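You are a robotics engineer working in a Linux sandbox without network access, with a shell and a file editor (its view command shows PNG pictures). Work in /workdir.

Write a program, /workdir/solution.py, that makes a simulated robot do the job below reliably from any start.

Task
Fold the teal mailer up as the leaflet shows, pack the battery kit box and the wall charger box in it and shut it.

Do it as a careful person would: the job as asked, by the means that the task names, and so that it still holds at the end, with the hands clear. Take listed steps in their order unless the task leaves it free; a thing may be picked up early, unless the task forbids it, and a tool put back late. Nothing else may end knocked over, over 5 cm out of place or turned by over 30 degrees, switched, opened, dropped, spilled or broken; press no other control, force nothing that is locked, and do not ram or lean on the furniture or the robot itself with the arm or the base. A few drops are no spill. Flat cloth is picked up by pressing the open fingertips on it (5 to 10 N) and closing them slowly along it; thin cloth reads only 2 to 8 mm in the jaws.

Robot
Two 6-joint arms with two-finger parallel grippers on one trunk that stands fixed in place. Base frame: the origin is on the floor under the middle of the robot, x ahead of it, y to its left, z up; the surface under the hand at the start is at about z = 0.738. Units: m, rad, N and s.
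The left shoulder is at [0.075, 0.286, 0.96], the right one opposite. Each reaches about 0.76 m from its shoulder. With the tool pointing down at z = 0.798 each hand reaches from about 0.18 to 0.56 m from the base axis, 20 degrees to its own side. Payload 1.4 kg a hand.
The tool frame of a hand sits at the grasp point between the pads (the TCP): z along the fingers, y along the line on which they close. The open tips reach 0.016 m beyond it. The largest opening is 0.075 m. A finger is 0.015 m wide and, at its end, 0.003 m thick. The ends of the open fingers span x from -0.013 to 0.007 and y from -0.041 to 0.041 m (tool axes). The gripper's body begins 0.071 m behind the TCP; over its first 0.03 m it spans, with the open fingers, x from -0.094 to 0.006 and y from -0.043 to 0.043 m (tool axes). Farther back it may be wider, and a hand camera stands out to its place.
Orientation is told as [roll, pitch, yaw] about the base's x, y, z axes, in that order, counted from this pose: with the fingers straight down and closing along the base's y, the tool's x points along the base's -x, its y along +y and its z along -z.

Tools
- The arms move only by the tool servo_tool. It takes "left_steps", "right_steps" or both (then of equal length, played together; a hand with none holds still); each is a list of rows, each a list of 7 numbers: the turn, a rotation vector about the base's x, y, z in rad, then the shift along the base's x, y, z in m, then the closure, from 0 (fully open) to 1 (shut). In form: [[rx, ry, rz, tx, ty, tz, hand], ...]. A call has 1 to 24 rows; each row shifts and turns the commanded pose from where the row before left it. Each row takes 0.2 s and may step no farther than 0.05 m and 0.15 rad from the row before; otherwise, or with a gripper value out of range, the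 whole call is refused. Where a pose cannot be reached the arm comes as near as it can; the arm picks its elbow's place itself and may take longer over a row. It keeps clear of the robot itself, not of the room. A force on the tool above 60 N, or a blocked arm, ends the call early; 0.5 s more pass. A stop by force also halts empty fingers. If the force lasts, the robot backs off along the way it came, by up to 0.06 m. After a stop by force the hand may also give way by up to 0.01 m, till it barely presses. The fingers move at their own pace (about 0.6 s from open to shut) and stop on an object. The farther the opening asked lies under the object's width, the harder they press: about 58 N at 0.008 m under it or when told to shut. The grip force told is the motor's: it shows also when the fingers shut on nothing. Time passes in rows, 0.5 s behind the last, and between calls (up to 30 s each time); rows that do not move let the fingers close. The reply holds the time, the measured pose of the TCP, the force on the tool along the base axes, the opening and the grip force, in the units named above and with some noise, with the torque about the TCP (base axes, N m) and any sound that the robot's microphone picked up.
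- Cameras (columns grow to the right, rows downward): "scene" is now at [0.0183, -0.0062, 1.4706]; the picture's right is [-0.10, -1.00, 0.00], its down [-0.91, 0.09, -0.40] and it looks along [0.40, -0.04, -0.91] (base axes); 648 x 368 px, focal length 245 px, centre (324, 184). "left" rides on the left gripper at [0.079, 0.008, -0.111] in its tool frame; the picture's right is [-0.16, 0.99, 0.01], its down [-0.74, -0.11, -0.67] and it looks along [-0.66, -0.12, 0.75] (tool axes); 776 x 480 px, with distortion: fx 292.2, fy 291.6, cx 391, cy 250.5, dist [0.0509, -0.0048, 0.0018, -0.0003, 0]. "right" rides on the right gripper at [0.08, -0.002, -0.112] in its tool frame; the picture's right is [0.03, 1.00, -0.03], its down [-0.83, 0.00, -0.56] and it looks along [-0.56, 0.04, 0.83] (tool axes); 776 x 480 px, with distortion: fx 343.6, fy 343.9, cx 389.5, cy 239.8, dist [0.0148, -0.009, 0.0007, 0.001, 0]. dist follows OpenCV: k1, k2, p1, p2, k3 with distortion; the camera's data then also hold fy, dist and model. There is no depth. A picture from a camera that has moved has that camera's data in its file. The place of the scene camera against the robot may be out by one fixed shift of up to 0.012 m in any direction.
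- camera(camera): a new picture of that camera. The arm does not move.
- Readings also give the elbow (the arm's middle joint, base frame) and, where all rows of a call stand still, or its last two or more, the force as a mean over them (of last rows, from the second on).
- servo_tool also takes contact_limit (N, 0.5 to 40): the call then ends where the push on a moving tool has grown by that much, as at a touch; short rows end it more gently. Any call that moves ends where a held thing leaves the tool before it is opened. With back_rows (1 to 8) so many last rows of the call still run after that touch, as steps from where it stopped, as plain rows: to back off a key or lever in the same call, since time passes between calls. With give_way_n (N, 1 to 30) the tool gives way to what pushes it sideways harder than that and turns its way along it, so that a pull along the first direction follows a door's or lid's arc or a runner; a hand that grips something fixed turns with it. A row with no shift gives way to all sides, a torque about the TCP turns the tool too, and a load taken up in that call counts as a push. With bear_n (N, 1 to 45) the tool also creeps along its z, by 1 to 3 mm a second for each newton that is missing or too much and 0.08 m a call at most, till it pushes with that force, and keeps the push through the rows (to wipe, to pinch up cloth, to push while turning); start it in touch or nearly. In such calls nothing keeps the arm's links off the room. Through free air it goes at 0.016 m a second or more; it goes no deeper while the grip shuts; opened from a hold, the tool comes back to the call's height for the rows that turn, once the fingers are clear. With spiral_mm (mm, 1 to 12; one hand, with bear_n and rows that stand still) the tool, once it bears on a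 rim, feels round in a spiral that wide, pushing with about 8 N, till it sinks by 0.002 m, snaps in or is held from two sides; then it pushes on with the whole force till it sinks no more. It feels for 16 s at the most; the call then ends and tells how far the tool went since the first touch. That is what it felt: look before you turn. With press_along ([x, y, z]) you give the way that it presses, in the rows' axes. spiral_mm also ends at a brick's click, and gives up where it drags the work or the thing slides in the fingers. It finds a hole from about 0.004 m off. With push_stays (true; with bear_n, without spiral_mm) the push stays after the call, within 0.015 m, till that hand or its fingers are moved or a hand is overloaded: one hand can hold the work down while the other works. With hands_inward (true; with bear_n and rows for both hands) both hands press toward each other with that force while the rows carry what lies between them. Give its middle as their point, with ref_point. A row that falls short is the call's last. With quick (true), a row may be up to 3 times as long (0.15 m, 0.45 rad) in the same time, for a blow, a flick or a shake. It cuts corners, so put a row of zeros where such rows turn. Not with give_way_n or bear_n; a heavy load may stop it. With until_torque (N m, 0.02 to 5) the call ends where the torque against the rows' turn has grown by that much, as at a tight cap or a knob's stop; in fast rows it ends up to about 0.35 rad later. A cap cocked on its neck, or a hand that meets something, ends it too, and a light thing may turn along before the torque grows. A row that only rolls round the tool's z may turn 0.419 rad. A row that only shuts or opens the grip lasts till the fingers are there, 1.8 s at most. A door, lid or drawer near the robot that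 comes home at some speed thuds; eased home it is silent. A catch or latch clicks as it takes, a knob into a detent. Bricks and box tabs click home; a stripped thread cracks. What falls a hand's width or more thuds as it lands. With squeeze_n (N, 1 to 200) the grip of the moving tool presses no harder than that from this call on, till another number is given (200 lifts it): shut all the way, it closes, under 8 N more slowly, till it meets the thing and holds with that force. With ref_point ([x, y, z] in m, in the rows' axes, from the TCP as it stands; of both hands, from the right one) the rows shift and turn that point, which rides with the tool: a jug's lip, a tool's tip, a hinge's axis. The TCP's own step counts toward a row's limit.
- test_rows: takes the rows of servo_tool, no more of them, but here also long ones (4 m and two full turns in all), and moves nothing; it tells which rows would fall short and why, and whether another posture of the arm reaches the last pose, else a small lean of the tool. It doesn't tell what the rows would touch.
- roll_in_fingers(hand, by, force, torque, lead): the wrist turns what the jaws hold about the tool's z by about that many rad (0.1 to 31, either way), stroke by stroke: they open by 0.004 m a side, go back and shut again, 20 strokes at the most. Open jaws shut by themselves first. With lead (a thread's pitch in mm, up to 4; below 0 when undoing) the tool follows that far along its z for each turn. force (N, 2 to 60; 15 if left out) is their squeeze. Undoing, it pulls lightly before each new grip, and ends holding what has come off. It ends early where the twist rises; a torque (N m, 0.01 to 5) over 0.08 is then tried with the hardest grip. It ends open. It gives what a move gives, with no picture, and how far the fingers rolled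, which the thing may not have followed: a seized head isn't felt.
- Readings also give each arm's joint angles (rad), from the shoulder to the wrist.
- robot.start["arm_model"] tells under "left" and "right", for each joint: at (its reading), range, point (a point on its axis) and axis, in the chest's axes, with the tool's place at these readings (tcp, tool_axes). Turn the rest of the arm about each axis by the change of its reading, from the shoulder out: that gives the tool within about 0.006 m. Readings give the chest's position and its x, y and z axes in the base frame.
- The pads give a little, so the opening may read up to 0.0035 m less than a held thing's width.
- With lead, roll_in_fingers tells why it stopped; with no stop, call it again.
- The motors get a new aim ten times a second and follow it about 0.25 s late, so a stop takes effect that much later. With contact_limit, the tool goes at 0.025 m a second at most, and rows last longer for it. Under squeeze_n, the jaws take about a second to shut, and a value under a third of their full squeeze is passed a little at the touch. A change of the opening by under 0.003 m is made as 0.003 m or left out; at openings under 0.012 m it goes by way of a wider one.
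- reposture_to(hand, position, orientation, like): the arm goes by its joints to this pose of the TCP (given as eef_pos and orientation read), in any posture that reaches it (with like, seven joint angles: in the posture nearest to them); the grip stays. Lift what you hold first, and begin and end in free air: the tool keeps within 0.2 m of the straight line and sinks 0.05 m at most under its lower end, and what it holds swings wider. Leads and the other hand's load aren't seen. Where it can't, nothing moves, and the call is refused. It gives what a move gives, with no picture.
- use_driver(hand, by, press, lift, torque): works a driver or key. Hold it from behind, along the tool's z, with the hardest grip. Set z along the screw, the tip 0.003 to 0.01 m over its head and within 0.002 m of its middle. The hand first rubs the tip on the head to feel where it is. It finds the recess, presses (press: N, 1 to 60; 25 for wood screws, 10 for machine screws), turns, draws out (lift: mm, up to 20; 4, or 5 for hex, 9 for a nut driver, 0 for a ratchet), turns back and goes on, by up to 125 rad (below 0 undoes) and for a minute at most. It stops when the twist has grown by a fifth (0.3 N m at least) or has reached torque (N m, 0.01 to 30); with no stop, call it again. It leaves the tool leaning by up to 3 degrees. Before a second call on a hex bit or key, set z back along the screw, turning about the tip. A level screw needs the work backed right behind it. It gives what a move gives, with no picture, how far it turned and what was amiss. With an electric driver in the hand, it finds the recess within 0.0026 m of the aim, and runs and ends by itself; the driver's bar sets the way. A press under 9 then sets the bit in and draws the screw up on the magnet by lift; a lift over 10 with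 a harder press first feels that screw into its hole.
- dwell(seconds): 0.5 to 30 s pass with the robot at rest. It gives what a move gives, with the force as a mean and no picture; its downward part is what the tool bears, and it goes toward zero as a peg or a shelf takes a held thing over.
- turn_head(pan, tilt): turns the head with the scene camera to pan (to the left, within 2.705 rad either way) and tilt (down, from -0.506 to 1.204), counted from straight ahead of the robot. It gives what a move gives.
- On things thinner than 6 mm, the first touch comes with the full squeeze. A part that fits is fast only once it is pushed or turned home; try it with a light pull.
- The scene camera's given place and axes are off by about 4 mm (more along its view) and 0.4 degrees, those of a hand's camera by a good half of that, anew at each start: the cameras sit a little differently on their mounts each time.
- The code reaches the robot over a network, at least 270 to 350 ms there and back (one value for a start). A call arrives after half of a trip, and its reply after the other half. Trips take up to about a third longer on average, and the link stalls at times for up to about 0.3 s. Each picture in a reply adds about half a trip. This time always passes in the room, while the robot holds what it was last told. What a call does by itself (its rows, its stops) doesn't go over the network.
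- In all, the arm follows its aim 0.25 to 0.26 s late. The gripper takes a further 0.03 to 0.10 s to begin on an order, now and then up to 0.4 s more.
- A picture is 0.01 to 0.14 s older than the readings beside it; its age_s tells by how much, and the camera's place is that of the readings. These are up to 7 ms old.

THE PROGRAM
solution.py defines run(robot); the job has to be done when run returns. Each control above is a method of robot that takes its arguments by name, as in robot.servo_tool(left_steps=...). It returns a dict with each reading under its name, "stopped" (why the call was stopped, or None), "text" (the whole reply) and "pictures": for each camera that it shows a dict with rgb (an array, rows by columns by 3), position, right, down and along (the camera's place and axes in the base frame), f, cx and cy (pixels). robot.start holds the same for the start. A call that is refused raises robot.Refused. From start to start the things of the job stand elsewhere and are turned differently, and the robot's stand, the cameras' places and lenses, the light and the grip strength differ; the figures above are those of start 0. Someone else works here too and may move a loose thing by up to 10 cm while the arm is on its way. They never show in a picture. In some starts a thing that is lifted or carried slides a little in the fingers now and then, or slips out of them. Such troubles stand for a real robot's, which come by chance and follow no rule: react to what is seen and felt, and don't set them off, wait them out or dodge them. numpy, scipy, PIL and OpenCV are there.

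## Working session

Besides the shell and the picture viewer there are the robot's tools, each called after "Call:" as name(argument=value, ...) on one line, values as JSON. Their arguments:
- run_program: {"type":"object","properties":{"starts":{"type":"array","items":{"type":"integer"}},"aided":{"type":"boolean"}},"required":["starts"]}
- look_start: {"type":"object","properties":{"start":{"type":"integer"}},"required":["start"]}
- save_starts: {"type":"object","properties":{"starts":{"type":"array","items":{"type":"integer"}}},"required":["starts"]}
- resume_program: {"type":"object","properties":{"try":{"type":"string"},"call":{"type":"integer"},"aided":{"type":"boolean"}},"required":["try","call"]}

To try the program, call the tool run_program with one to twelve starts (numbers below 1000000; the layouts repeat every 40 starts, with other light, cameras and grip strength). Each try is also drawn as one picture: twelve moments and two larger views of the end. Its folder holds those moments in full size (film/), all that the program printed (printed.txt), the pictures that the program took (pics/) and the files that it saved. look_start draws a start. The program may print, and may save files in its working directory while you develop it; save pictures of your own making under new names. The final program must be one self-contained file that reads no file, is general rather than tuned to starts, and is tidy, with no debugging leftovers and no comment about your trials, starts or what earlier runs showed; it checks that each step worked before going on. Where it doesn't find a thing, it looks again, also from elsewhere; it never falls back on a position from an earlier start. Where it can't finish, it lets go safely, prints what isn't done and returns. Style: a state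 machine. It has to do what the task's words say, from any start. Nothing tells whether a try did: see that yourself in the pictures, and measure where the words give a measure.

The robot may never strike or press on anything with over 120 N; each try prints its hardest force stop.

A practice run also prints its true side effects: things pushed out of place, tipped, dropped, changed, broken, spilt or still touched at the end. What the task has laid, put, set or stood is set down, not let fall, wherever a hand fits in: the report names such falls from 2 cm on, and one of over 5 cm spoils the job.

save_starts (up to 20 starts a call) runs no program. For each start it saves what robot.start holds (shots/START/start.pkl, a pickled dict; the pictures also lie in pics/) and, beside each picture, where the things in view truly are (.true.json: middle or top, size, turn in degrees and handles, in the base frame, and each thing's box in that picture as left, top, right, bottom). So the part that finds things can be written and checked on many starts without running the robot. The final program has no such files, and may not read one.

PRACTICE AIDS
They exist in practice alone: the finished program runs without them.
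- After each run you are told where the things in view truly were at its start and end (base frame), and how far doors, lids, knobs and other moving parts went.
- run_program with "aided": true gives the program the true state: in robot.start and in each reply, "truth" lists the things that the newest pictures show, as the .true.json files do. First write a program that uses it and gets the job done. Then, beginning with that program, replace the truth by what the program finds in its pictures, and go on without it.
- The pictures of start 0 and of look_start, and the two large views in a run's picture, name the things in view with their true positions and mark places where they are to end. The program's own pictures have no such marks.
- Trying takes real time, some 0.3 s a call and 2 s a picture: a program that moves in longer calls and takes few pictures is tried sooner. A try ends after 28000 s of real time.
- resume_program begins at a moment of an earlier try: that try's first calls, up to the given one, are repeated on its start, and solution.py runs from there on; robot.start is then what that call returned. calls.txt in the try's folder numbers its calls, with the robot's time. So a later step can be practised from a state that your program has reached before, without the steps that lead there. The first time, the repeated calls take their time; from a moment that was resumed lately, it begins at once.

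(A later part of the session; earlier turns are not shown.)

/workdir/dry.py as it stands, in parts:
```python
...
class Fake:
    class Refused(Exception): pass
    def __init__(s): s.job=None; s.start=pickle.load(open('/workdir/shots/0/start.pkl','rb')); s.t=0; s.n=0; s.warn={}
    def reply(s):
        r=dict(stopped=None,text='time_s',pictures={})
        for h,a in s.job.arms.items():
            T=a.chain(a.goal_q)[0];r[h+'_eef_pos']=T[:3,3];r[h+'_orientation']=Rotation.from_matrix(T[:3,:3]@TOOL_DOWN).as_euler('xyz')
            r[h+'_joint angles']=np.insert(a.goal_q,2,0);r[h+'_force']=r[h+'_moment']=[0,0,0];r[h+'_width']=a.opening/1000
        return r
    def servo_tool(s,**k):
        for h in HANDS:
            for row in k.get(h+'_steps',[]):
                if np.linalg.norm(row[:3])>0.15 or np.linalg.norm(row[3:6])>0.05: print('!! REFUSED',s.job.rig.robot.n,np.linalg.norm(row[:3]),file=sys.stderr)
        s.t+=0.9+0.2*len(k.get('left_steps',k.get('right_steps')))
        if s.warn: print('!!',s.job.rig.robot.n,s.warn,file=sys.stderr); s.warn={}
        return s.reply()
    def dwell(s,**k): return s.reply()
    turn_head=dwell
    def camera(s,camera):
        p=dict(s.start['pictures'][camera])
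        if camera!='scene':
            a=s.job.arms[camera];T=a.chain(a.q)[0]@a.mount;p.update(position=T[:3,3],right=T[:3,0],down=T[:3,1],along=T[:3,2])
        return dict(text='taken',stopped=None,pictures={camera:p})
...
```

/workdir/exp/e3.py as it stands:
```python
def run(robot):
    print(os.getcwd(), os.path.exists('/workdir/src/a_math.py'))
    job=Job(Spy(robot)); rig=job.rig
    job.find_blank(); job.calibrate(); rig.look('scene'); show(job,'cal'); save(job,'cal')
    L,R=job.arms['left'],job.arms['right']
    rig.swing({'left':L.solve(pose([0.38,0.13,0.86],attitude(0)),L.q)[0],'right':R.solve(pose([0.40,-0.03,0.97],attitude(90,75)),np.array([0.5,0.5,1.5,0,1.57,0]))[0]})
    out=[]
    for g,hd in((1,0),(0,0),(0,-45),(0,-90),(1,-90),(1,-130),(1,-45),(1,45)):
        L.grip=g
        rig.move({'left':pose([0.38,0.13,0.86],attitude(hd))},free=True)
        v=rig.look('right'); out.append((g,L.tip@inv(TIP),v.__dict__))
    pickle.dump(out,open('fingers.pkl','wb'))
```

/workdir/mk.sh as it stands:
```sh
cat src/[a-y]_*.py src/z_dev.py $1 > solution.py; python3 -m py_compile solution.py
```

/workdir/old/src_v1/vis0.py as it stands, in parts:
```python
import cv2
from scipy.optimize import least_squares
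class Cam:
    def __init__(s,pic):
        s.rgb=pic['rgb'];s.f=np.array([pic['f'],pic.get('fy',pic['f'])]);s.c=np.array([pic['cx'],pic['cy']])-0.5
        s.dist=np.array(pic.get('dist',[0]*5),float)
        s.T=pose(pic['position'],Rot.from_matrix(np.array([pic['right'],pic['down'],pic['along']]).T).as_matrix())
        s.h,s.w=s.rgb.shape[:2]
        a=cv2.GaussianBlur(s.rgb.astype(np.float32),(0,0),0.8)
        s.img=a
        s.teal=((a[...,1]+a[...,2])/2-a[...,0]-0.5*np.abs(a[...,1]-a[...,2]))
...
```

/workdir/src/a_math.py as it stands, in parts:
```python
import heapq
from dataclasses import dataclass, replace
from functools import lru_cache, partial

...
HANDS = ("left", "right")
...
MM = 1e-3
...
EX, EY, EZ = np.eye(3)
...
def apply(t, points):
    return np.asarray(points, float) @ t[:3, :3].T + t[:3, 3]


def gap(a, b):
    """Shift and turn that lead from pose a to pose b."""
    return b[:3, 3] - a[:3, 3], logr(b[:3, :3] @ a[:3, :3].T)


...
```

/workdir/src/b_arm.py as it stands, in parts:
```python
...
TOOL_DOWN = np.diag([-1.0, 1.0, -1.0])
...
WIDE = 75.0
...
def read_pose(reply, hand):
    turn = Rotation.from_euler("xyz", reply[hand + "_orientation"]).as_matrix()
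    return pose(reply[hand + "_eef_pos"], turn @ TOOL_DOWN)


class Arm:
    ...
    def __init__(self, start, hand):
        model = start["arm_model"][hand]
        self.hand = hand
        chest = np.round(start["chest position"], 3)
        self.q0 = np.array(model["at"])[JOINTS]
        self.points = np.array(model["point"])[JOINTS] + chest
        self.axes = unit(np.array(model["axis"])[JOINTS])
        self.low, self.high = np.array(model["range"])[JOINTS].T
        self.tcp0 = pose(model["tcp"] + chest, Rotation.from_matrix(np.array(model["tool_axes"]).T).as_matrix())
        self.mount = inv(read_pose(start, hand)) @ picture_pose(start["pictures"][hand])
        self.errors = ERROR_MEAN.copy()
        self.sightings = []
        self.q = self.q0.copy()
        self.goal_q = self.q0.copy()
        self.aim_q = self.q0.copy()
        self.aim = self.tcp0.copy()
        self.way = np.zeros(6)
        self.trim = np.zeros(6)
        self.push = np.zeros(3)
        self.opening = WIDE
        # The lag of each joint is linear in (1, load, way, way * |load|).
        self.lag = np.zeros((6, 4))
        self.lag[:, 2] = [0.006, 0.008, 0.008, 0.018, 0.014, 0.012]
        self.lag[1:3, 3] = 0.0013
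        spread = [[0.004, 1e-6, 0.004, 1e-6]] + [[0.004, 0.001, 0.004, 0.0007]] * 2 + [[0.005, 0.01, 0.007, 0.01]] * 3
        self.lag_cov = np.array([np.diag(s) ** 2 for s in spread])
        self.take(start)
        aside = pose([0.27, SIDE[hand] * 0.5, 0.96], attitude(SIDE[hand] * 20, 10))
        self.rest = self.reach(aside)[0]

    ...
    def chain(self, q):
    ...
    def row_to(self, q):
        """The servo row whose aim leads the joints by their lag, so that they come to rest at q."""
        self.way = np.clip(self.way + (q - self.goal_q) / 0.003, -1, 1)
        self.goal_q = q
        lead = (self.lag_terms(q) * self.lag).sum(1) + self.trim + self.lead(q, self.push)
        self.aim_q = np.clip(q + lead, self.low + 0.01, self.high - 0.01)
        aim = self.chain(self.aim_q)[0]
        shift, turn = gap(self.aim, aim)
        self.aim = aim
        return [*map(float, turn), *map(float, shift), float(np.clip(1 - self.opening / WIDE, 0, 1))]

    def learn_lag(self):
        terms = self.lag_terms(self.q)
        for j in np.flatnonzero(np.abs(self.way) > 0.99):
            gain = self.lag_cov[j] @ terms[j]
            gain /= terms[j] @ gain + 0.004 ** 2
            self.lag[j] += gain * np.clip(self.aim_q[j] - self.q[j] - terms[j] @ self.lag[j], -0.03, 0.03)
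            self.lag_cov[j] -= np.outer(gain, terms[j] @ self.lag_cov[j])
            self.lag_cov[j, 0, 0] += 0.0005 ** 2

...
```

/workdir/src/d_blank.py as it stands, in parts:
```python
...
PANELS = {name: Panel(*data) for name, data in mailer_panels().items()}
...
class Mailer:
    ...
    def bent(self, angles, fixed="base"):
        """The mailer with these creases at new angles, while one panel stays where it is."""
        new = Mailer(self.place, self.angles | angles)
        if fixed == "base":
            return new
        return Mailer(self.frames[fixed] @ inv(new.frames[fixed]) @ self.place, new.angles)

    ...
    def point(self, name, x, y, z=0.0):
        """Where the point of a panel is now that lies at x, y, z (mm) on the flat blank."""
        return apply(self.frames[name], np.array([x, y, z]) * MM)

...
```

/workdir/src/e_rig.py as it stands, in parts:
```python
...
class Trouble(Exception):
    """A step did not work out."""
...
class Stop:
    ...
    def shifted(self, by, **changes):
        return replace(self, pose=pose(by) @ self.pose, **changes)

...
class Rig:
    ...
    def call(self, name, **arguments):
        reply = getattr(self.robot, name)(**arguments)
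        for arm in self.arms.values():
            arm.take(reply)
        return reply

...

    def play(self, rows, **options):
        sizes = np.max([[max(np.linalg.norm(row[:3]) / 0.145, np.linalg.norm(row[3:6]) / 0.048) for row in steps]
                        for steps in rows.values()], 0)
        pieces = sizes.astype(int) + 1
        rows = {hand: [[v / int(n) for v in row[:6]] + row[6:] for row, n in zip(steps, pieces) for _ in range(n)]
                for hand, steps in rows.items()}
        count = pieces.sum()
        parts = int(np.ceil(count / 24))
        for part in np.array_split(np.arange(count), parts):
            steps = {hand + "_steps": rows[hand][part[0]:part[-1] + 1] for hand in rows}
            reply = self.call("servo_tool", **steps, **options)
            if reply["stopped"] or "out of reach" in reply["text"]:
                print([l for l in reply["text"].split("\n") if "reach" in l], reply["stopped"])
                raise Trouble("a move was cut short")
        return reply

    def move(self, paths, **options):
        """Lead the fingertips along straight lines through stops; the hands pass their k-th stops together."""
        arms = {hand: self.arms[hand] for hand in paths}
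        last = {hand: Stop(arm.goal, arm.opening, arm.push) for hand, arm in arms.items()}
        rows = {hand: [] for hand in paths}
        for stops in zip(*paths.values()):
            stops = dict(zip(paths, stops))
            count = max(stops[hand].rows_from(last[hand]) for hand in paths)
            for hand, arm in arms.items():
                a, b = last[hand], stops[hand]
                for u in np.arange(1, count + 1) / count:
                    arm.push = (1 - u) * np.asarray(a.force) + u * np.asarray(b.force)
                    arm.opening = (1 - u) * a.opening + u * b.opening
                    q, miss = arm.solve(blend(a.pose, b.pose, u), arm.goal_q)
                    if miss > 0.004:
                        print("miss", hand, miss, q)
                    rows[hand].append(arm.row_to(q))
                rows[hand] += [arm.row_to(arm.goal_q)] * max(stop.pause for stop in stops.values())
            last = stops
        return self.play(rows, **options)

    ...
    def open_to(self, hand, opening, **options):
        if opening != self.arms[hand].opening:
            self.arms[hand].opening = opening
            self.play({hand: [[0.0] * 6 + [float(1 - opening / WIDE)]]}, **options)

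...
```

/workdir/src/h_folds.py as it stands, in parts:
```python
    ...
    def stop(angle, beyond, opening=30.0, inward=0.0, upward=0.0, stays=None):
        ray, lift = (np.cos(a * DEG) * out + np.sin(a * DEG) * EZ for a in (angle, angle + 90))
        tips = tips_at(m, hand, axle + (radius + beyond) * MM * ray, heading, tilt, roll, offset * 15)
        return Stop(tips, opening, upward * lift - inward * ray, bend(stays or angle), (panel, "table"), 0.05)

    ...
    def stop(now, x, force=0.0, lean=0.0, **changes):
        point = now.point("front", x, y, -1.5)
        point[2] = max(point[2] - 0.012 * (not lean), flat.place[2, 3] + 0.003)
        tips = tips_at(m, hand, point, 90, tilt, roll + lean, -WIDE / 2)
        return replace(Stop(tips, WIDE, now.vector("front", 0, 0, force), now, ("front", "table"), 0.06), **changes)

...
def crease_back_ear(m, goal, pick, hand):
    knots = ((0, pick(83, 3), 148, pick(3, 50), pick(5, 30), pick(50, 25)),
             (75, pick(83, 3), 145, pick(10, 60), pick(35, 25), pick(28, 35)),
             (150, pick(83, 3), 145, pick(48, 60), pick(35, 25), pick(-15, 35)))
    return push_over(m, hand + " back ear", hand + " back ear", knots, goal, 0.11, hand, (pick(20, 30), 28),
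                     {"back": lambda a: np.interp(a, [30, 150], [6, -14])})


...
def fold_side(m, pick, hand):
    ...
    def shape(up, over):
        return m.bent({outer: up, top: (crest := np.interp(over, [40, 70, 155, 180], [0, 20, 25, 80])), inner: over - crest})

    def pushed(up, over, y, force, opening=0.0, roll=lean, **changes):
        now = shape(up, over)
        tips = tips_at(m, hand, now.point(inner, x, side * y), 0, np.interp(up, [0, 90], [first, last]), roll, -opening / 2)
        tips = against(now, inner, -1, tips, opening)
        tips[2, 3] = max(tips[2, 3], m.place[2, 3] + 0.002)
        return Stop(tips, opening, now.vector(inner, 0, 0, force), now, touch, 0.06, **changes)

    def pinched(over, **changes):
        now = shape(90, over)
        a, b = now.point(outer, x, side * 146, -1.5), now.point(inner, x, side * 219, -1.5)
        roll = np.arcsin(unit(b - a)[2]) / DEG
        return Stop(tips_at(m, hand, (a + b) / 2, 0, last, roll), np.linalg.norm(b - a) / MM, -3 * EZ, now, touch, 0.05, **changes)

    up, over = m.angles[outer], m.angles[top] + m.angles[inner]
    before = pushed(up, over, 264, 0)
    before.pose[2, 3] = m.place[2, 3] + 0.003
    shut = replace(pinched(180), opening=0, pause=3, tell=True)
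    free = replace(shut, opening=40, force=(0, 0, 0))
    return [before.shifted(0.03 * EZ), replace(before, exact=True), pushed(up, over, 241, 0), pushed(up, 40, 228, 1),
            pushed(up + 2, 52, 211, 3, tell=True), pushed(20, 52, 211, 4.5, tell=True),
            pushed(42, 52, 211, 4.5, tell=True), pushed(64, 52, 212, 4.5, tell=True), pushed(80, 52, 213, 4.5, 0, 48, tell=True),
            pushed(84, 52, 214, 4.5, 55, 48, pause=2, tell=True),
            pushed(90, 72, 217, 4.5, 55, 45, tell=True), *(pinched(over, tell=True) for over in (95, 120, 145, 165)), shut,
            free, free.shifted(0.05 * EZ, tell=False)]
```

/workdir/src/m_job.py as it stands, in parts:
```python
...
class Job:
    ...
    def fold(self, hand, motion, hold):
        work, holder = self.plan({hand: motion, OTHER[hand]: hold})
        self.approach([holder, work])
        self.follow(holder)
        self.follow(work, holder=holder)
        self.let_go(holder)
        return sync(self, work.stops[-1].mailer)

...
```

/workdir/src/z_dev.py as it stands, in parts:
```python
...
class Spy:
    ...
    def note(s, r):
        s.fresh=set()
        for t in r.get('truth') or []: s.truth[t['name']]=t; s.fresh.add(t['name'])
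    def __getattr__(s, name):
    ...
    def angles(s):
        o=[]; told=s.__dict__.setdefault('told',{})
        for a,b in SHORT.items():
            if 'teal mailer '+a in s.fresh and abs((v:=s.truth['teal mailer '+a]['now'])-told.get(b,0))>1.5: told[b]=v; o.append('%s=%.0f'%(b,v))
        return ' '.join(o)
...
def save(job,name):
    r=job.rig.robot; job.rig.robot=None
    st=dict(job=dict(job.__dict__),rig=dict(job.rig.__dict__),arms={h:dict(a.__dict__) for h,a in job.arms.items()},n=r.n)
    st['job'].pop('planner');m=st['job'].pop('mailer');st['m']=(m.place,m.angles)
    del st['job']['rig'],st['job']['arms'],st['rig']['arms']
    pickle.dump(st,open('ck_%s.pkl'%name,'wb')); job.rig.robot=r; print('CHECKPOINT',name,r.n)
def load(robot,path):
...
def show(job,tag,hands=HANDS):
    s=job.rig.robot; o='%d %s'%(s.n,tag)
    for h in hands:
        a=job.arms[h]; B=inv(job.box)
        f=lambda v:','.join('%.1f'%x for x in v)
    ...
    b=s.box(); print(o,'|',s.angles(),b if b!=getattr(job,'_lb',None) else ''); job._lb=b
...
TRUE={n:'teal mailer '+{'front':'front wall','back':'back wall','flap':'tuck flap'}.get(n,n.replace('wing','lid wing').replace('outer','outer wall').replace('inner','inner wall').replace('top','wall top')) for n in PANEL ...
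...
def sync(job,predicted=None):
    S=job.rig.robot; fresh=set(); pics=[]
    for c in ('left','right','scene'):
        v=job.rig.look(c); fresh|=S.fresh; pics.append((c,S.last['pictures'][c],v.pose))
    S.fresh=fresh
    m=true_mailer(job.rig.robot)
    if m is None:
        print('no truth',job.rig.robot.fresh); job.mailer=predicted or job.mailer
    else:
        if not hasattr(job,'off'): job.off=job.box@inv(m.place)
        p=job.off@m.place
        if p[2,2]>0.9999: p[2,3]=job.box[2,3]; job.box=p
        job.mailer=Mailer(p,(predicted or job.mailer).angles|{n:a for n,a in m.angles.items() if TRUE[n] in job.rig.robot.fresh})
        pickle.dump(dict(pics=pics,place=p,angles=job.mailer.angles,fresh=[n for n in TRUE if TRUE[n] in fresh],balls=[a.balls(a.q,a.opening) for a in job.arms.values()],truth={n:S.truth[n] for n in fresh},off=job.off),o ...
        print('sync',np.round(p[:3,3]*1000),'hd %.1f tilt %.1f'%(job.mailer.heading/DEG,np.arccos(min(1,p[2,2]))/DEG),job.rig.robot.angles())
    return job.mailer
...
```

Call:
resume_program(try="runs/041_start35", call=98, aided=true)

```text
start 35: the program ran to its end; ended at 491 s after 104 calls; force stops 0; side effects: post box left inner is still touched; picture: runs/043_start35/film.png
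truly, at the start (base frame, m): teal mailer middle [0.415, 0.032, 0.749], turned -93.0 degrees; battery kit box middle [0.621, -0.221, 0.756], turned -160.0 degrees; teal mailer inside top [0.419, 0.032, 0.75], turned -93.0 degrees; wall charger box middle [0.401, -0.259, 0.761], turned 163.0 degrees; teal mailer right inner wall middle [0.403, -0.186, 0.749], turned to 0.0 degrees (shut 90.0, open 0.0); teal mailer right wall top middle [0.405, -0.148, 0.749], turned to 0.0 degrees (shut 90.0, open 0.0); teal mailer right front ear middle [0.308, -0.097, 0.749], turned to -0.0 degrees (shut 90.0, open 0.0); teal mailer right outer wall middle [0.407, -0.111, 0.749], turned to 0.0 degrees (shut 90.0, open 0.0); yellow cloth middle [0.463, 0.563, 0.766], its own corners [[0.547, 0.576, 0.753], [0.496, 0.514, 0.75], [0.377, 0.542, 0.748], [0.424, 0.676, 0.75]], 29% lying open; teal mailer left inner wall middle [0.428, 0.25, 0.749], turned to 0.0 degrees (shut 90.0, open 0.0); camera module middle [0.485, -0.385, 0.765], turned -106.0 degrees; teal mailer left wall top middle [0.426, 0.213, 0.749], turned to 0.0 degrees (shut 90.0, open 0.0); teal mailer left front ear middle [0.324, 0.173, 0.749], turned to -0.0 degrees (shut 90.0, open 0.0); teal mailer right back ear middle [0.507, -0.108, 0.749], turned to 0.0 degrees (shut 90.0, open 0.0); camera module middle [0.472, -0.432, 0.765], turned -106.0 degrees; teal mailer left outer wall middle [0.424, 0.175, 0.749], turned to 0.0 degrees (shut 90.0, open 0.0)
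truly, at the end (base frame, m): teal mailer middle [0.418, 0.029, 0.749], turned -91.0 degrees; teal mailer inside top [0.422, 0.029, 0.75], turned -91.0 degrees; wall charger box middle [0.401, -0.259, 0.761], turned 164.0 degrees; teal mailer left wall top middle [0.42, 0.134, 0.821], turned to 13.3 degrees (shut 90.0, open 0.0); teal mailer left inner wall middle [0.419, 0.104, 0.841], turned to 45.5 degrees (shut 90.0, open 0.0); teal mailer left outer wall middle [0.42, 0.136, 0.783], turned to 91.4 degrees (shut 90.0, open 0.0); teal mailer left front ear middle [0.369, 0.132, 0.791], turned to 93.9 degrees (shut 90.0, open 0.0); teal mailer front wall middle [0.339, 0.03, 0.781], turned to 68.6 degrees (shut 90.0, open 0.0); teal mailer right front ear middle [0.366, -0.078, 0.791], turned to 84.6 degrees (shut 90.0, open 0.0); teal mailer left back ear middle [0.472, 0.131, 0.791], turned to 94.0 degrees (shut 90.0, open 0.0); teal mailer right back ear middle [0.469, -0.078, 0.791], turned to 87.4 degrees (shut 90.0, open 0.0); teal mailer back wall middle [0.498, 0.028, 0.78], turned to 66.4 degrees (shut 90.0, open 0.0); teal mailer right outer wall middle [0.416, -0.114, 0.749], turned to 0.0 degrees (shut 90.0, open 0.0); teal mailer left lid wing middle [0.54, 0.15, 0.873], turned to 0.1 degrees (shut 90.0, open 0.0); teal mailer lid middle [0.538, 0.027, 0.872], turned to 0.3 degrees (shut 90.0, open 0.0); teal mailer right wall top middle [0.416, -0.152, 0.749], turned to -0.2 degrees (shut 90.0, open 0.0)
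truly, parts that move: teal mailer right inner wall turns from 90 (shut) to 0 (open) degrees: 0 at the start, 0 to 2 on the way, 0.2 at the end; teal mailer right wall top turns from 90 (shut) to 0 (open) degrees: 0 at the start, -0.3 to 1.5 on the way, -0.2 at the end; teal mailer right front ear turns from 90 (shut) to 0 (open) degrees: -0 at the start, -11.8 to 157.6 on the way, 84.6 at the end; teal mailer right outer wall turns from 90 (shut) to 0 (open) degrees: 0 at the start, -4.6 to 0.9 on the way, 0 at the end; teal mailer left inner wall turns from 90 (shut) to 0 (open) degrees: 0 at the start, 0 to 75.6 on the way, 45.5 at the end; teal mailer left wall top turns from 90 (shut) to 0 (open) degrees: 0 at the start, -0.4 to 26 on the way, 13.3 at the end; teal mailer left front ear turns from 90 (shut) to 0 (open) degrees: -0 at the start, -11.8 to 158.3 on the way, 93.9 at the end; teal mailer right back ear turns from 90 (shut) to 0 (open) degrees: 0 at the start, -16.3 to 163.4 on the way, 87.4 at the end
.9,1.4,0.8 F2,3,0 w2.1 | lBE=-14 lO=-4 rFE=158 [0.419, 0.029, 0.75] -91.0 t1
sync [415.  25. 747.] hd -1.1 tilt 0.0 lO=0 rFE=85
plan l[83,-6,-2,49,83,8,42,28,83,62,41,-18,19] r[0,199,78,35,0] B-2@0 c1.0
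132 at |l 101.3,139.8,17.9 e0.1,-1.0,4.9 F6,1,-1 | lBE=-10 [0.419, 0.029, 0.749] -91.0 t0
133 at |l 94.6,140.4,17.3 e1.4,-0.6,3.4 F6,0,-3 | lBE=-3 
134 at |l 50.6,145.7,20.0 e-11.1,-2.5,3.0 F3,1,-1 | B=85 lBE=33 
135 at |l 20.3,128.2,17.0 e-21.0,-9.4,-1.6 F2,1,-1 | lBE=70 
136 at |l 17.8,103.8,21.9 e-12.6,-10.6,-1.0 F2,1,-2 | B=83 lBE=94 
137 at |l 37.8,83.9,34.8 e5.0,-9.9,8.6 F-0,1,-3 | B=70 lBE=125 
138 at |l 57.1,68.6,34.9 e9.3,-5.3,10.2 F-3,2,1 | B=64 lBE=151 
139 at |l 62.0,67.5,32.3 e9.1,-2.9,9.3 F-3,1,2 | lBE=157 
sync [415.  25. 747.] hd -1.1 tilt 0.0 lBE=84
plan l[6,16] r[0,200,85,35,0] B-5@0 c0.5
150 at |l -56.7,64.3,44.8 e-1.0,-2.4,-1.2 F2,-3,-1 w2.1 | F=83 lFE=158 rO=-5 rI=2 [0.418, 0.029, 0.751] -91.0 t1
sync [414.  25. 747.] hd -0.7 tilt 0.0 lFE=85 rO=0 rI=0
CHECKPOINT a 155
plan l[216,134,14,19,53] r[0,200,85,35,0] B-5@0 c1.7
160 at |l 64.9,134.5,149.2 e-1.8,0.4,-0.6 F4,1,-1 |  [0.418, 0.029, 0.749] -91.0 t0
sync [414.  25. 747.] hd -0.6 tilt 0.0 
CHECKPOINT b 165
plan l[15,0] r[-13,25,42,28,10] B0@0 c0.1
sync [414.  25. 747.] hd -0.6 tilt 0.0 lT=4 lI=10
CHECKPOINT c 179
plan l[-8,15,22,55]M5@15 r[-12,26,46,26,14] B0@15 c3.4
185 at |l -6.5,198.3,32.8 e1.5,-4.7,9.2 F2,4,-2 | lO=14 lT=13 lI=21 
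186 at |l -11.8,180.7,58.4 e-3.8,-10.5,7.3 F2,2,-2 | lO=36 lT=9 lI=14 
187 at |l -15.2,157.3,79.8 e-7.1,-8.7,1.5 F3,2,-1 | lO=55 
188 at |l -16.3,126.1,91.0 e-8.3,-5.7,-4.0 F3,2,-1 | lFE=87 lO=75 
189 at |l -18.6,101.5,91.0 e-10.5,-2.5,-7.5 F3,2,-1 | lFE=91 lBE=92 lO=90 
190 at |l -16.8,110.1,75.9 e-8.8,-4.7,-2.2 F0,0,4 w54.9 | lFE=100 lBE=94 lT=12 lI=19 
191 at |l -16.6,97.4,65.4 e-8.6,2.2,-3.5 F-2,4,6 w54.9 | lFE=122 lBE=100 lO=93 lT=26 lI=37 
192 at |l -16.7,92.5,59.6 e-8.6,2.0,3.9 F-3,6,9 w52.2 | F=82 lFE=144 lBE=104 lO=96 lT=16 lI=60 
193 at |l -16.5,87.7,63.5 e-8.5,-4.7,15.0 F-4,6,10 w40.9 | F=78 lBE=108 lO=98 lT=13 lI=64 
194 at |l -15.3,87.8,66.4 e-7.5,-9.3,23.4 F-7,7,16 w28.7 | F=76 lFE=134 lT=9 lI=74 
195 at |l -13.5,86.8,69.7 e-5.4,-14.6,30.7 F-9,6,23 w19.9 | lFE=139 lBE=112 lO=100 lT=7 lI=76 
196 at |l -9.4,86.4,73.1 e-1.4,-18.5,36.6 F-9,-0,24 | F=70 B=66 lFE=128 lBE=117 lT=18 lI=62 
197 at |l -9.0,103.7,77.0 e-0.9,-1.4,40.7 F-8,2,22 w39.5 | lBE=120 
sync [414.  24. 747.] hd -0.7 tilt 0.0 F=69 lFE=94 lBE=94 lO=91 lT=13 lI=46
CHECKPOINT d 202
```

```bash
cd /workdir && grep -v -E "^miss|^plan" runs/043_start35/printed.txt | cut -c1-150 | head -19
```

```text
103 at |r 100.6,-138.8,11.4 e-3.1,0.5,-1.2 F5,-0,-2 | B=84 lFE=-12 lBE=-16 rBE=-14 rW=7 
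104 at |r 94.9,-139.7,12.2 e-0.6,0.4,-1.3 F3,-0,-2 | rBE=-10 
105 at |r 54.9,-146.2,17.6 e-8.7,1.9,0.9 F3,-1,-1 | rBE=30 
106 at |r 26.4,-129.7,17.0 e-15.8,8.9,-0.9 F3,-0,-1 | F=85 rBE=66 
107 at |r 23.9,-101.6,25.0 e-6.4,13.3,2.8 F2,1,-2 | B=78 rBE=96 
108 at |r 40.1,-79.0,35.4 e8.3,16.9,9.4 F-3,-3,1 | B=72 rBE=131 
109 at |r 55.1,-61.1,31.4 e8.3,13.4,6.5 F-2,-3,2 | rBE=159 
110 at |r 58.6,-63.4,28.1 e7.0,7.5,4.7 F-3,-3,2 | rBE=163 
sync [416.  25. 747.] hd -0.7 tilt 0.0 rFE=-12 rBE=88
121 at |r -56.7,-65.4,46.7 e-0.9,1.4,0.8 F2,3,0 w2.1 | lBE=-14 lO=-4 rFE=158 [0.419, 0.029, 0.75] -91.0 t1
sync [415.  25. 747.] hd -1.1 tilt 0.0 lO=0 rFE=85
132 at |l 101.3,139.8,17.9 e0.1,-1.0,4.9 F6,1,-1 | lBE=-10 [0.419, 0.029, 0.749] -91.0 t0
133 at |l 94.6,140.4,17.3 e1.4,-0.6,3.4 F6,0,-3 | lBE=-3 
134 at |l 50.6,145.7,20.0 e-11.1,-2.5,3.0 F3,1,-1 | B=85 lBE=33 
135 at |l 20.3,128.2,17.0 e-21.0,-9.4,-1.6 F2,1,-1 | lBE=70 
136 at |l 17.8,103.8,21.9 e-12.6,-10.6,-1.0 F2,1,-2 | B=83 lBE=94 
137 at |l 37.8,83.9,34.8 e5.0,-9.9,8.6 F-0,1,-3 | B=70 lBE=125 
138 at |l 57.1,68.6,34.9 e9.3,-5.3,10.2 F-3,2,1 | B=64 lBE=151 
139 at |l 62.0,67.5,32.3 e9.1,-2.9,9.3 F-3,1,2 | lBE=157 
```

```bash
cd /workdir && python3 - <<'E'
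s=open('src/h_folds.py').read()
a=s.index("    return [before.shifted(0.03 * EZ), replace(before, exact=True), pushed(up, over, 241")
s=s[:a]+'''    return [before.shifted(0.03 * EZ), replace(before, exact=True), pushed(up, over, 241, 0), pushed(up + 6, 28, 228, 0.5),
            pushed(18, 30, 219, 1.5, tell=True), pushed(40, 30, 219, 1.5), pushed(62, 30, 219, 1.5), pushed(80, 30, 219, 1.5, 0, 50, tell=True),
            pushed(86, 35, 219, 1.5, 55, 50, pause=2, tell=True),
            pushed(89, 55, 219, 2, 55, 48, tell=True), pushed(90, 75, 219, 2.5, 55, 45, tell=True), *(pinched(over, tell=True) for over in (95, 120, 145, 165)), shut,
            free, free.shifted(0.05 * EZ, tell=False)]
'''
s=s.replace("[40, 70, 155, 180], [0, 20, 25, 80]","[0, 60, 155, 180], [0, 22, 25, 80]")
s=s.replace("knots, goal, 0.11, hand","knots, goal, 0.04, hand")
open('src/h_folds.py','w').write(s)
E
cat > exp/e17.py <<'E'
def run(robot):
    job=load(robot,'/workdir/runs/043_start35/ck_c.pkl'); rig=job.rig
    m=job.mailer
    HB=lambda:partial(hold_down,job.mailer,'base',((-12,25),(25,30)),((45,60),(26,20),(12,30)))
    m=job.fold('left',partial(fold_side,m),HB()); save(job,'d')
E
sh mk.sh exp/e17.py; python3 dry.py
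```

```text
plan l[-8,15,22,55]M5@15 r[-12,26,46,26,14] B0@15 c3.4
dry time 35 calls 200
```

Call:
resume_program(try="runs/043_start35", call=179, aided=true)

```text
start 35: the program ran to its end; ended at 492 s after 23 calls; force stops 0; side effects: post box left inner is still touched; picture: runs/044_start35/film.png
truly, at the start (base frame, m): teal mailer middle [0.415, 0.032, 0.749], turned -93.0 degrees; battery kit box middle [0.621, -0.221, 0.756], turned -160.0 degrees; teal mailer inside top [0.419, 0.032, 0.75], turned -93.0 degrees; wall charger box middle [0.401, -0.259, 0.761], turned 163.0 degrees; teal mailer right inner wall middle [0.403, -0.186, 0.749], turned to 0.0 degrees (shut 90.0, open 0.0); teal mailer right wall top middle [0.405, -0.148, 0.749], turned to 0.0 degrees (shut 90.0, open 0.0); teal mailer right front ear middle [0.308, -0.097, 0.749], turned to -0.0 degrees (shut 90.0, open 0.0); teal mailer right outer wall middle [0.407, -0.111, 0.749], turned to 0.0 degrees (shut 90.0, open 0.0); yellow cloth middle [0.463, 0.563, 0.766], its own corners [[0.547, 0.576, 0.753], [0.496, 0.514, 0.75], [0.377, 0.542, 0.748], [0.424, 0.676, 0.75]], 29% lying open; teal mailer left inner wall middle [0.428, 0.25, 0.749], turned to 0.0 degrees (shut 90.0, open 0.0); camera module middle [0.485, -0.385, 0.765], turned -106.0 degrees; teal mailer left wall top middle [0.426, 0.213, 0.749], turned to 0.0 degrees (shut 90.0, open 0.0); teal mailer left front ear middle [0.324, 0.173, 0.749], turned to -0.0 degrees (shut 90.0, open 0.0); teal mailer right back ear middle [0.507, -0.108, 0.749], turned to 0.0 degrees (shut 90.0, open 0.0); camera module middle [0.472, -0.432, 0.765], turned -106.0 degrees; teal mailer left outer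 wall middle [0.424, 0.175, 0.749], turned to 0.0 degrees (shut 90.0, open 0.0)
truly, at the end (base frame, m): teal mailer middle [0.418, 0.029, 0.749], turned -91.0 degrees; teal mailer inside top [0.422, 0.029, 0.75], turned -91.0 degrees; wall charger box middle [0.401, -0.259, 0.761], turned 164.0 degrees; teal mailer left wall top middle [0.42, 0.139, 0.821], turned to 13.4 degrees (shut 90.0, open 0.0); teal mailer left inner wall middle [0.419, 0.108, 0.84], turned to 51.5 degrees (shut 90.0, open 0.0); teal mailer front wall middle [0.347, 0.03, 0.783], turned to 82.0 degrees (shut 90.0, open 0.0); teal mailer left outer wall middle [0.42, 0.138, 0.783], turned to 87.8 degrees (shut 90.0, open 0.0); teal mailer left front ear middle [0.378, 0.135, 0.786], turned to 89.2 degrees (shut 90.0, open 0.0); teal mailer right front ear middle [0.375, -0.078, 0.786], turned to 84.6 degrees (shut 90.0, open 0.0); teal mailer left back ear middle [0.473, 0.134, 0.792], turned to 88.6 degrees (shut 90.0, open 0.0); teal mailer right back ear middle [0.47, -0.078, 0.792], turned to 87.4 degrees (shut 90.0, open 0.0); teal mailer back wall middle [0.499, 0.028, 0.78], turned to 64.5 degrees (shut 90.0, open 0.0); teal mailer right outer wall middle [0.416, -0.114, 0.749], turned to 0.0 degrees (shut 90.0, open 0.0); teal mailer left lid wing middle [0.544, 0.15, 0.871], turned to 0.1 degrees (shut 90.0, open 0.0); teal mailer right wall top middle [0.416, -0.152, 0.749], turned to -0.2 degrees (shut 90.0, open 0.0); teal mailer lid middle [0.542, 0.027, 0.87], turned to 0.5 degrees (shut 90.0, open 0.0)
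truly, parts that move: teal mailer right inner wall turns from 90 (shut) to 0 (open) degrees: 0 at the start, 0 to 2 on the way, 0.2 at the end; teal mailer right wall top turns from 90 (shut) to 0 (open) degrees: 0 at the start, -0.3 to 1.5 on the way, -0.2 at the end; teal mailer right front ear turns from 90 (shut) to 0 (open) degrees: -0 at the start, -0 to 84.6 on the way, 84.6 at the end; teal mailer right outer wall turns from 90 (shut) to 0 (open) degrees: 0 at the start, -4.6 to 0.9 on the way, 0 at the end; teal mailer left inner wall turns from 90 (shut) to 0 (open) degrees: 0 at the start, 0 to 84.1 on the way, 51.5 at the end; teal mailer left wall top turns from 90 (shut) to 0 (open) degrees: 0 at the start, -0.4 to 27.2 on the way, 13.4 at the end; teal mailer left front ear turns from 90 (shut) to 0 (open) degrees: -0 at the start, -11.8 to 158.3 on the way, 89.2 at the end; teal mailer right back ear turns from 90 (shut) to 0 (open) degrees: 0 at the start, -16.3 to 163.4 on the way, 87.4 at the end
plan l[-8,15,22,55]M5@15 r[-12,26,46,26,14] B0@15 c3.4
187 at |l -10.1,209.5,46.7 e-2.1,1.3,0.7 F2,4,-2 | F=83 B=64 lFE=85 lBE=84 lO=15 lT=12 lI=20 rFE=85 
188 at |l -12.5,111.4,108.2 e-4.5,-0.5,-0.6 F3,2,1 | lFE=88 lO=80 lT=10 lI=16 
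189 at |l -14.4,113.9,83.2 e-6.2,-0.7,-3.1 F-1,1,2 w54.9 | lFE=90 lBE=91 lO=90 
190 at |l -13.6,101.8,78.0 e-5.6,2.3,-0.1 F-1,4,2 w54.9 | lFE=106 lBE=96 lO=92 lT=16 lI=23 
191 at |l -13.6,93.9,68.2 e-5.3,1.5,0.7 F-1,2,6 w54.9 | lBE=98 lT=27 lI=36 
192 at |l -12.9,91.3,59.4 e-4.8,1.0,3.7 F-2,4,8 w52.2 | lFE=110 lT=16 lI=67 
193 at |l -9.9,90.9,62.4 e-1.9,-1.4,14.0 F-2,5,8 w40.3 | lBE=96 lT=11 lI=77 
194 at |l -8.9,93.1,66.7 e-1.0,-3.9,23.7 F-6,6,15 w28.3 | lFE=118 lT=6 lI=84 
195 at |l -7.3,93.2,70.3 e0.7,-8.2,31.2 F-8,6,23 w20.6 | lFE=134 lBE=100 lO=94 
196 at |l -2.9,98.2,74.8 e5.1,-6.8,38.4 F-8,0,23 | lFE=96 lBE=94 lO=91 lT=12 lI=78 
197 at |l -3.5,114.8,79.8 e4.6,9.8,43.5 F-7,2,22 w39.2 | lFE=103 lBE=96 
sync [414.  24. 747.] hd -0.7 tilt 0.0 lFE=89 lBE=89 lO=88 lI=52 rBE=87
CHECKPOINT d 202
```

```bash
cd /workdir && python3 - <<'E'
import pickle
print(pickle.load(open('runs/043_start35/ck_a.pkl','rb'))['m'][1]['back'])
s=open('src/z_dev.py').read()
s=s.replace("s.truth[t['name']]=t; s.fresh.add(t['name'])","s.truth[t['name']]=t; s.fresh.add(t['name']); t['n']=s.n")
# infer unseen angles from the children's centres
s=s.replace('''        pickle.dump(dict(pics=pics''','''        from scipy.optimize import least_squares
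        hid=[n for n in ('front','back','lid','left outer','right outer') if TRUE[n] not in fresh]
        cen=lambda n:(PANELS[n].corners.min(0)+PANELS[n].corners.max(0))[:2]/2/MM
        if hid:
            x0=np.array([job.mailer.angles[n] for n in hid])
            def f(x):
                k=job.mailer.bent(dict(zip(hid,x))); return np.r_[np.ravel([k.point(n,*cen(n))-apply(job.off,S.truth[TRUE[n]]['centre']) for n in TRUE if TRUE[n] in fresh])/MM,(x-x0)/100]
            x=least_squares(f,x0).x; job.mailer=job.mailer.bent(dict(zip(hid,x))); print('inferred',*['%s=%.0f'%(n,v) for n,v,v0 in zip(hid,x,x0) if abs(v-v0)>1.5],end=' ')
        pickle.dump(dict(pics=pics''')
open('src/z_dev.py','w').write(s)
E
cat > exp/e17.py <<'E'
def run(robot):
    job=load(robot,'/workdir/runs/043_start35/ck_c.pkl'); rig=job.rig
    m=sync(job)
    H=lambda s:partial(hold_down,job.mailer,s+' inner',((0,15),(200,10)),((85,30),(35,12),(0,0)),opening=75,force=28)
    HB=lambda:partial(hold_down,job.mailer,'base',((-12,25),(25,30)),((45,60),(26,20),(12,30)))
    m=job.fold('left',partial(stand_back,m),H('right')); save(job,'b')
    m=job.fold('left',partial(fold_side,m),HB()); save(job,'d')
E
sh mk.sh exp/e17.py; python3 dry.py
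```

```text
83.8
plan l[178,136,16,22,51] r[0,200,85,35,0] B-5@0 c1.9
plan l[-8,15,22,55]M5@15 r[-14,27,39,28,13] B0@15 c3.4
dry time 58 calls 214
```

Call:
resume_program(try="runs/043_start35", call=179, aided=true)

```text
start 35: the program crashed; ended at 507 s after 28 calls; force stops 0; side effects: post box is still touched; post box left side is still touched; post box left inner is still touched; picture: runs/045_start35/film.png
truly, at the start (base frame, m): teal mailer middle [0.415, 0.032, 0.749], turned -93.0 degrees; battery kit box middle [0.621, -0.221, 0.756], turned -160.0 degrees; teal mailer inside top [0.419, 0.032, 0.75], turned -93.0 degrees; wall charger box middle [0.401, -0.259, 0.761], turned 163.0 degrees; teal mailer right inner wall middle [0.403, -0.186, 0.749], turned to 0.0 degrees (shut 90.0, open 0.0); teal mailer right wall top middle [0.405, -0.148, 0.749], turned to 0.0 degrees (shut 90.0, open 0.0); teal mailer right front ear middle [0.308, -0.097, 0.749], turned to -0.0 degrees (shut 90.0, open 0.0); teal mailer right outer wall middle [0.407, -0.111, 0.749], turned to 0.0 degrees (shut 90.0, open 0.0); yellow cloth middle [0.463, 0.563, 0.766], its own corners [[0.547, 0.576, 0.753], [0.496, 0.514, 0.75], [0.377, 0.542, 0.748], [0.424, 0.676, 0.75]], 29% lying open; teal mailer left inner wall middle [0.428, 0.25, 0.749], turned to 0.0 degrees (shut 90.0, open 0.0); camera module middle [0.485, -0.385, 0.765], turned -106.0 degrees; teal mailer left wall top middle [0.426, 0.213, 0.749], turned to 0.0 degrees (shut 90.0, open 0.0); teal mailer left front ear middle [0.324, 0.173, 0.749], turned to -0.0 degrees (shut 90.0, open 0.0); teal mailer right back ear middle [0.507, -0.108, 0.749], turned to 0.0 degrees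 (shut 90.0, open 0.0); camera module middle [0.472, -0.432, 0.765], turned -106.0 degrees; teal mailer left outer wall middle [0.424, 0.175, 0.749], turned to 0.0 degrees (shut 90.0, open 0.0)
truly, at the end (base frame, m): teal mailer middle [0.418, 0.029, 0.749], turned -91.0 degrees; battery kit box middle [0.62, -0.218, 0.756], turned -160.0 degrees; teal mailer inside top [0.422, 0.029, 0.75], turned -91.0 degrees; wall charger box middle [0.401, -0.259, 0.761], turned 164.0 degrees; teal mailer left wall top middle [0.419, 0.134, 0.818], turned to 85.6 degrees (shut 90.0, open 0.0); teal mailer left outer wall middle [0.419, 0.137, 0.783], turned to 89.8 degrees (shut 90.0, open 0.0); teal mailer left inner wall middle [0.419, 0.122, 0.785], turned to 78.9 degrees (shut 90.0, open 0.0); teal mailer left back ear middle [0.459, 0.134, 0.785], turned to 89.6 degrees (shut 90.0, open 0.0); teal mailer front wall middle [0.348, 0.03, 0.783], turned to 84.3 degrees (shut 90.0, open 0.0); teal mailer right front ear middle [0.377, -0.078, 0.785], turned to 84.6 degrees (shut 90.0, open 0.0); teal mailer right back ear middle [0.457, -0.078, 0.785], turned to 87.4 degrees (shut 90.0, open 0.0); teal mailer back wall middle [0.488, 0.028, 0.783], turned to 84.4 degrees (shut 90.0, open 0.0); teal mailer right outer wall middle [0.416, -0.114, 0.749], turned to 0.0 degrees (shut 90.0, open 0.0); teal mailer left lid wing middle [0.498, 0.151, 0.883], turned to 1.4 degrees (shut 90.0, open 0.0); teal mailer right wall top middle [0.416, -0.152, 0.749], turned to -0.3 degrees (shut 90.0, open 0.0); teal mailer lid middle [0.497, 0.028, 0.882], turned to 0.6 degrees (shut 90.0, open 0.0)
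truly, parts that move: teal mailer right inner wall turns from 90 (shut) to 0 (open) degrees: 0 at the start, 0 to 0.3 on the way, 0.3 at the end; teal mailer right wall top turns from 90 (shut) to 0 (open) degrees: 0 at the start, -0.3 to 0 on the way, -0.3 at the end; teal mailer right front ear turns from 90 (shut) to 0 (open) degrees: -0 at the start, -0 to 84.6 on the way, 84.6 at the end; teal mailer right outer wall turns from 90 (shut) to 0 (open) degrees: 0 at the start, -0.1 to 0.8 on the way, 0 at the end; teal mailer left inner wall turns from 90 (shut) to 0 (open) degrees: 0 at the start, 0 to 79 on the way, 78.9 at the end; teal mailer left wall top turns from 90 (shut) to 0 (open) degrees: 0 at the start, 0 to 85.6 on the way, 85.6 at the end; teal mailer left front ear turns from 90 (shut) to 0 (open) degrees: -0 at the start, -0 to 92.9 on the way, 91 at the end; teal mailer right back ear turns from 90 (shut) to 0 (open) degrees: 0 at the start, 0 to 87.4 on the way, 87.4 at the end
sync [414.  25. 747.] hd -0.6 tilt 0.0 F=83 B=64 lFE=85 lBE=84 lT=4 lI=10 rFE=85 rBE=87
plan l[178,136,16,22,51] r[0,200,85,35,0] B-5@0 c1.9
188 at |l 69.4,137.5,108.2 e-0.6,1.7,-3.9 F5,-0,-1 | lW=3 [0.418, 0.029, 0.75] -91.0 t1
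inferred front=85 lid=-2 sync [414.  25. 747.] hd -0.6 tilt 0.0 lW=1 rW=7
CHECKPOINT b 193
plan l[-8,15,22,55]M5@15 r[-13,27,45,28,13] B0@0 c3.4
199 at |l -9.7,209.4,47.6 e-1.6,1.2,1.6 F2,3,-2 | B=85 lO=16 lT=12 lI=20 [0.418, 0.029, 0.749] -91.0 t0
200 at |l -13.6,109.5,110.9 e-5.5,-2.5,2.1 F2,2,-1 | lFE=88 lBE=88 lO=81 lT=10 lI=17 
201 at |l -16.6,113.2,85.1 e-8.3,-1.4,-1.2 F-0,1,2 w54.9 | lFE=90 lBE=90 lO=90 
202 at |l -15.0,100.8,77.3 e-6.9,1.2,-0.8 F-0,2,4 w54.9 | lFE=93 lBE=93 lT=20 lI=25 
203 at |l -14.8,92.6,66.2 e-6.5,0.2,-1.3 F-2,0,4 w54.9 | lT=42 
204 at |l -14.3,90.8,53.5 e-6.1,0.5,-2.2 F-1,1,4 w52.2 | lBE=91 lT=64 
205 at |l -13.8,92.7,49.0 e-5.7,0.4,0.6 F-1,1,2 w40.3 | lT=74 lI=38 
206 at |l -13.5,97.4,44.2 e-5.6,0.3,1.2 F-2,-0,2 w25.9 | lT=81 lI=63 
   [207] stopped in row 3 (left hand): the held thing left the tool; the commanded pose is now the measured one
[] stopped in row 3 (left hand): the held thing left the tool; the commanded pose is now the measured one
Traceback (most recent call last):
  File "solution.py", line 1330, in run
    m=job.fold('left',partial(fold_side,m),HB()); save(job,'d')
  File "solution.py", line 1167, in fold
    self.follow(work, holder=holder)
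    ~~~~~~~~~~~^^^^^^^^^^^^^^^^^^^^^
  File "solution.py", line 1156, in follow
    self.rig.move(moves)
    ~~~~~~~~~~~~~^^^^^^^
  File "solution.py", line 661, in move
    return self.play(rows, **options)
           ~~~~~~~~~^^^^^^^^^^^^^^^^^
  File "solution.py", line 639, in play
    raise Trouble("a move was cut short")
<run_path>.Trouble: a move was cut short
```

```bash
cd /workdir && python3 - <<'E'
s=open('src/b_arm.py').read()
a=s.index("        aim = self.chain(self.aim_q)[0]\n"); b=s.index("    def learn_lag")
s=s[:a]+"        return self.chain(self.aim_q)[0], self.opening\n\n"+s[b:]
s=s.replace('''"""The servo row whose aim leads the joints by their lag, so that they come to rest at q."""''','''"""The aim and opening for a servo row; the aim leads the joints by their lag, so that they come to rest at q."""''')
s=s.replace("        self.aim = self.tcp0.copy()\n","        self.aim = self.tcp0.copy()\n        self.aim_known = True\n")
open('src/b_arm.py','w').write(s)
s=open('src/e_rig.py').read()
a=s.index("    def play("); b=s.index("    def move(")
s=s[:a]+'''    def send(self, aims, **options):
        """Send one call's worth of aims. Gives how many are done, and why the call was cut short if it was."""
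        rows, ends = {hand: [] for hand in aims}, [0]
        count = len(next(iter(aims.values())))
        for k in range(int(np.ceil(count / np.ceil(count / 22)))):
            gaps = {hand: gap(self.arms[hand].aim, aims[hand][k][0]) for hand in aims}
            pieces = 1 + int(max(max(np.linalg.norm(shift) / 0.048, np.linalg.norm(turn) / 0.145)
                                 for shift, turn in gaps.values()))
            if k and ends[-1] + pieces > 24:
                break
            ends.append(ends[-1] + pieces)
            for hand, (shift, turn) in gaps.items():
                self.arms[hand].aim, opening = aims[hand][k]
                rows[hand] += [np.r_[turn / pieces, shift / pieces, np.clip(1 - opening / WIDE, 0, 1)].tolist()] * pieces
        reply = self.call("servo_tool", **{hand + "_steps": rows[hand] for hand in aims}, **options)
        why = reply["stopped"] or next((line for line in reply["text"].split("\\n") if "out of reach" in line), None)
        if not why:
            return len(ends) - 1, None
        for hand in aims:
            self.arms[hand].aim, self.arms[hand].aim_known = read_pose(reply, hand), False
        print("cut", [(h, a.force) for h, a in self.arms.items()])
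        row = re.search(r"row (\\d+)", why)
        return int(np.searchsorted(ends, int(row[1]) if row else 1)) - 1, why

    def play(self, aims, carrying=False, **options):
        """Go through lists of aims. Card that slips from between the fingers is no reason to stop."""
        slips = 0
        while any(aims.values()):
            done, why = self.send(aims, **options)
            slips += bool(why)
            if why and (carrying or slips > 8 or "left the tool" not in why):
                raise Trouble(why)
            aims = {hand: rest[done:] for hand, rest in aims.items()}

    def fix_aim(self, hand):
        """After a call that was cut short, tell the robot the hand's aim anew."""
        arm = self.arms[hand]
        turn = Rotation.from_matrix(arm.aim[:3, :3] @ TOOL_DOWN).as_euler("xyz")
        try:
            self.call("reposture_to", hand=hand, position=arm.aim[:3, 3].tolist(), orientation=turn.tolist(),
                      like=np.insert(arm.aim_q, 2, 0).tolist())
            arm.aim_known = True
        except self.robot.Refused as refusal:
            print(refusal)

'''+s[b:]
s=s.replace("self.play({hand: [[0.0] * 6 + [float(1 - opening / WIDE)]]}, **options)","self.play({hand: [(self.arms[hand].aim, opening)]}, **options)")
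s=s.replace("        return self.play(rows, **options)","        self.play(rows, **options)")
open('src/e_rig.py','w').write(s)
s=open('src/a_math.py').read()
s=s.replace("import heapq\n","import heapq\nimport re\n")
open('src/a_math.py','w').write(s)
s=open('dry.py').read()
s=s.replace("    turn_head=dwell","    turn_head=reposture_to=dwell")
open('dry.py','w').write(s)
s=open('src/h_folds.py').read()
s=s.replace('''            free, free.shifted(0.05 * EZ, tell=False)]''','''            free, free.shifted(-0.018 * EZ, tell=False), free.shifted(-0.018 * EZ, opening=0, pause=3), free.shifted(-0.018 * EZ, pause=2), free.shifted(0.05 * EZ, tell=False)]''').replace("free = replace(shut, opening=40,","free = replace(shut, opening=24,")
open('src/h_folds.py','w').write(s)
E
cat > exp/e17.py <<'E'
def run(robot):
    job=load(robot,'/workdir/runs/045_start35/ck_b.pkl'); rig=job.rig
    m=job.mailer
    HB=lambda:partial(hold_down,job.mailer,'base',((-12,25),(25,30)),((45,60),(26,20),(12,30)))
    m=job.fold('left',partial(fold_side,m),HB())
    show(job,'before'); t=rig.robot.r.dwell(seconds=0.5).get('time_s',0); rig.robot.n+=1
    for h in HANDS: rig.fix_aim(h); print(rig.robot.last.get('time_s',0)-t)
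    show(job,'after')
    save(job,'d')
E
sh mk.sh exp/e17.py; python3 dry.py
```

```text
plan l[-11,15,18,55]M9@18 r[-13,26,43,28,14] B0@17 c9.1
dry time 41 calls 219
```

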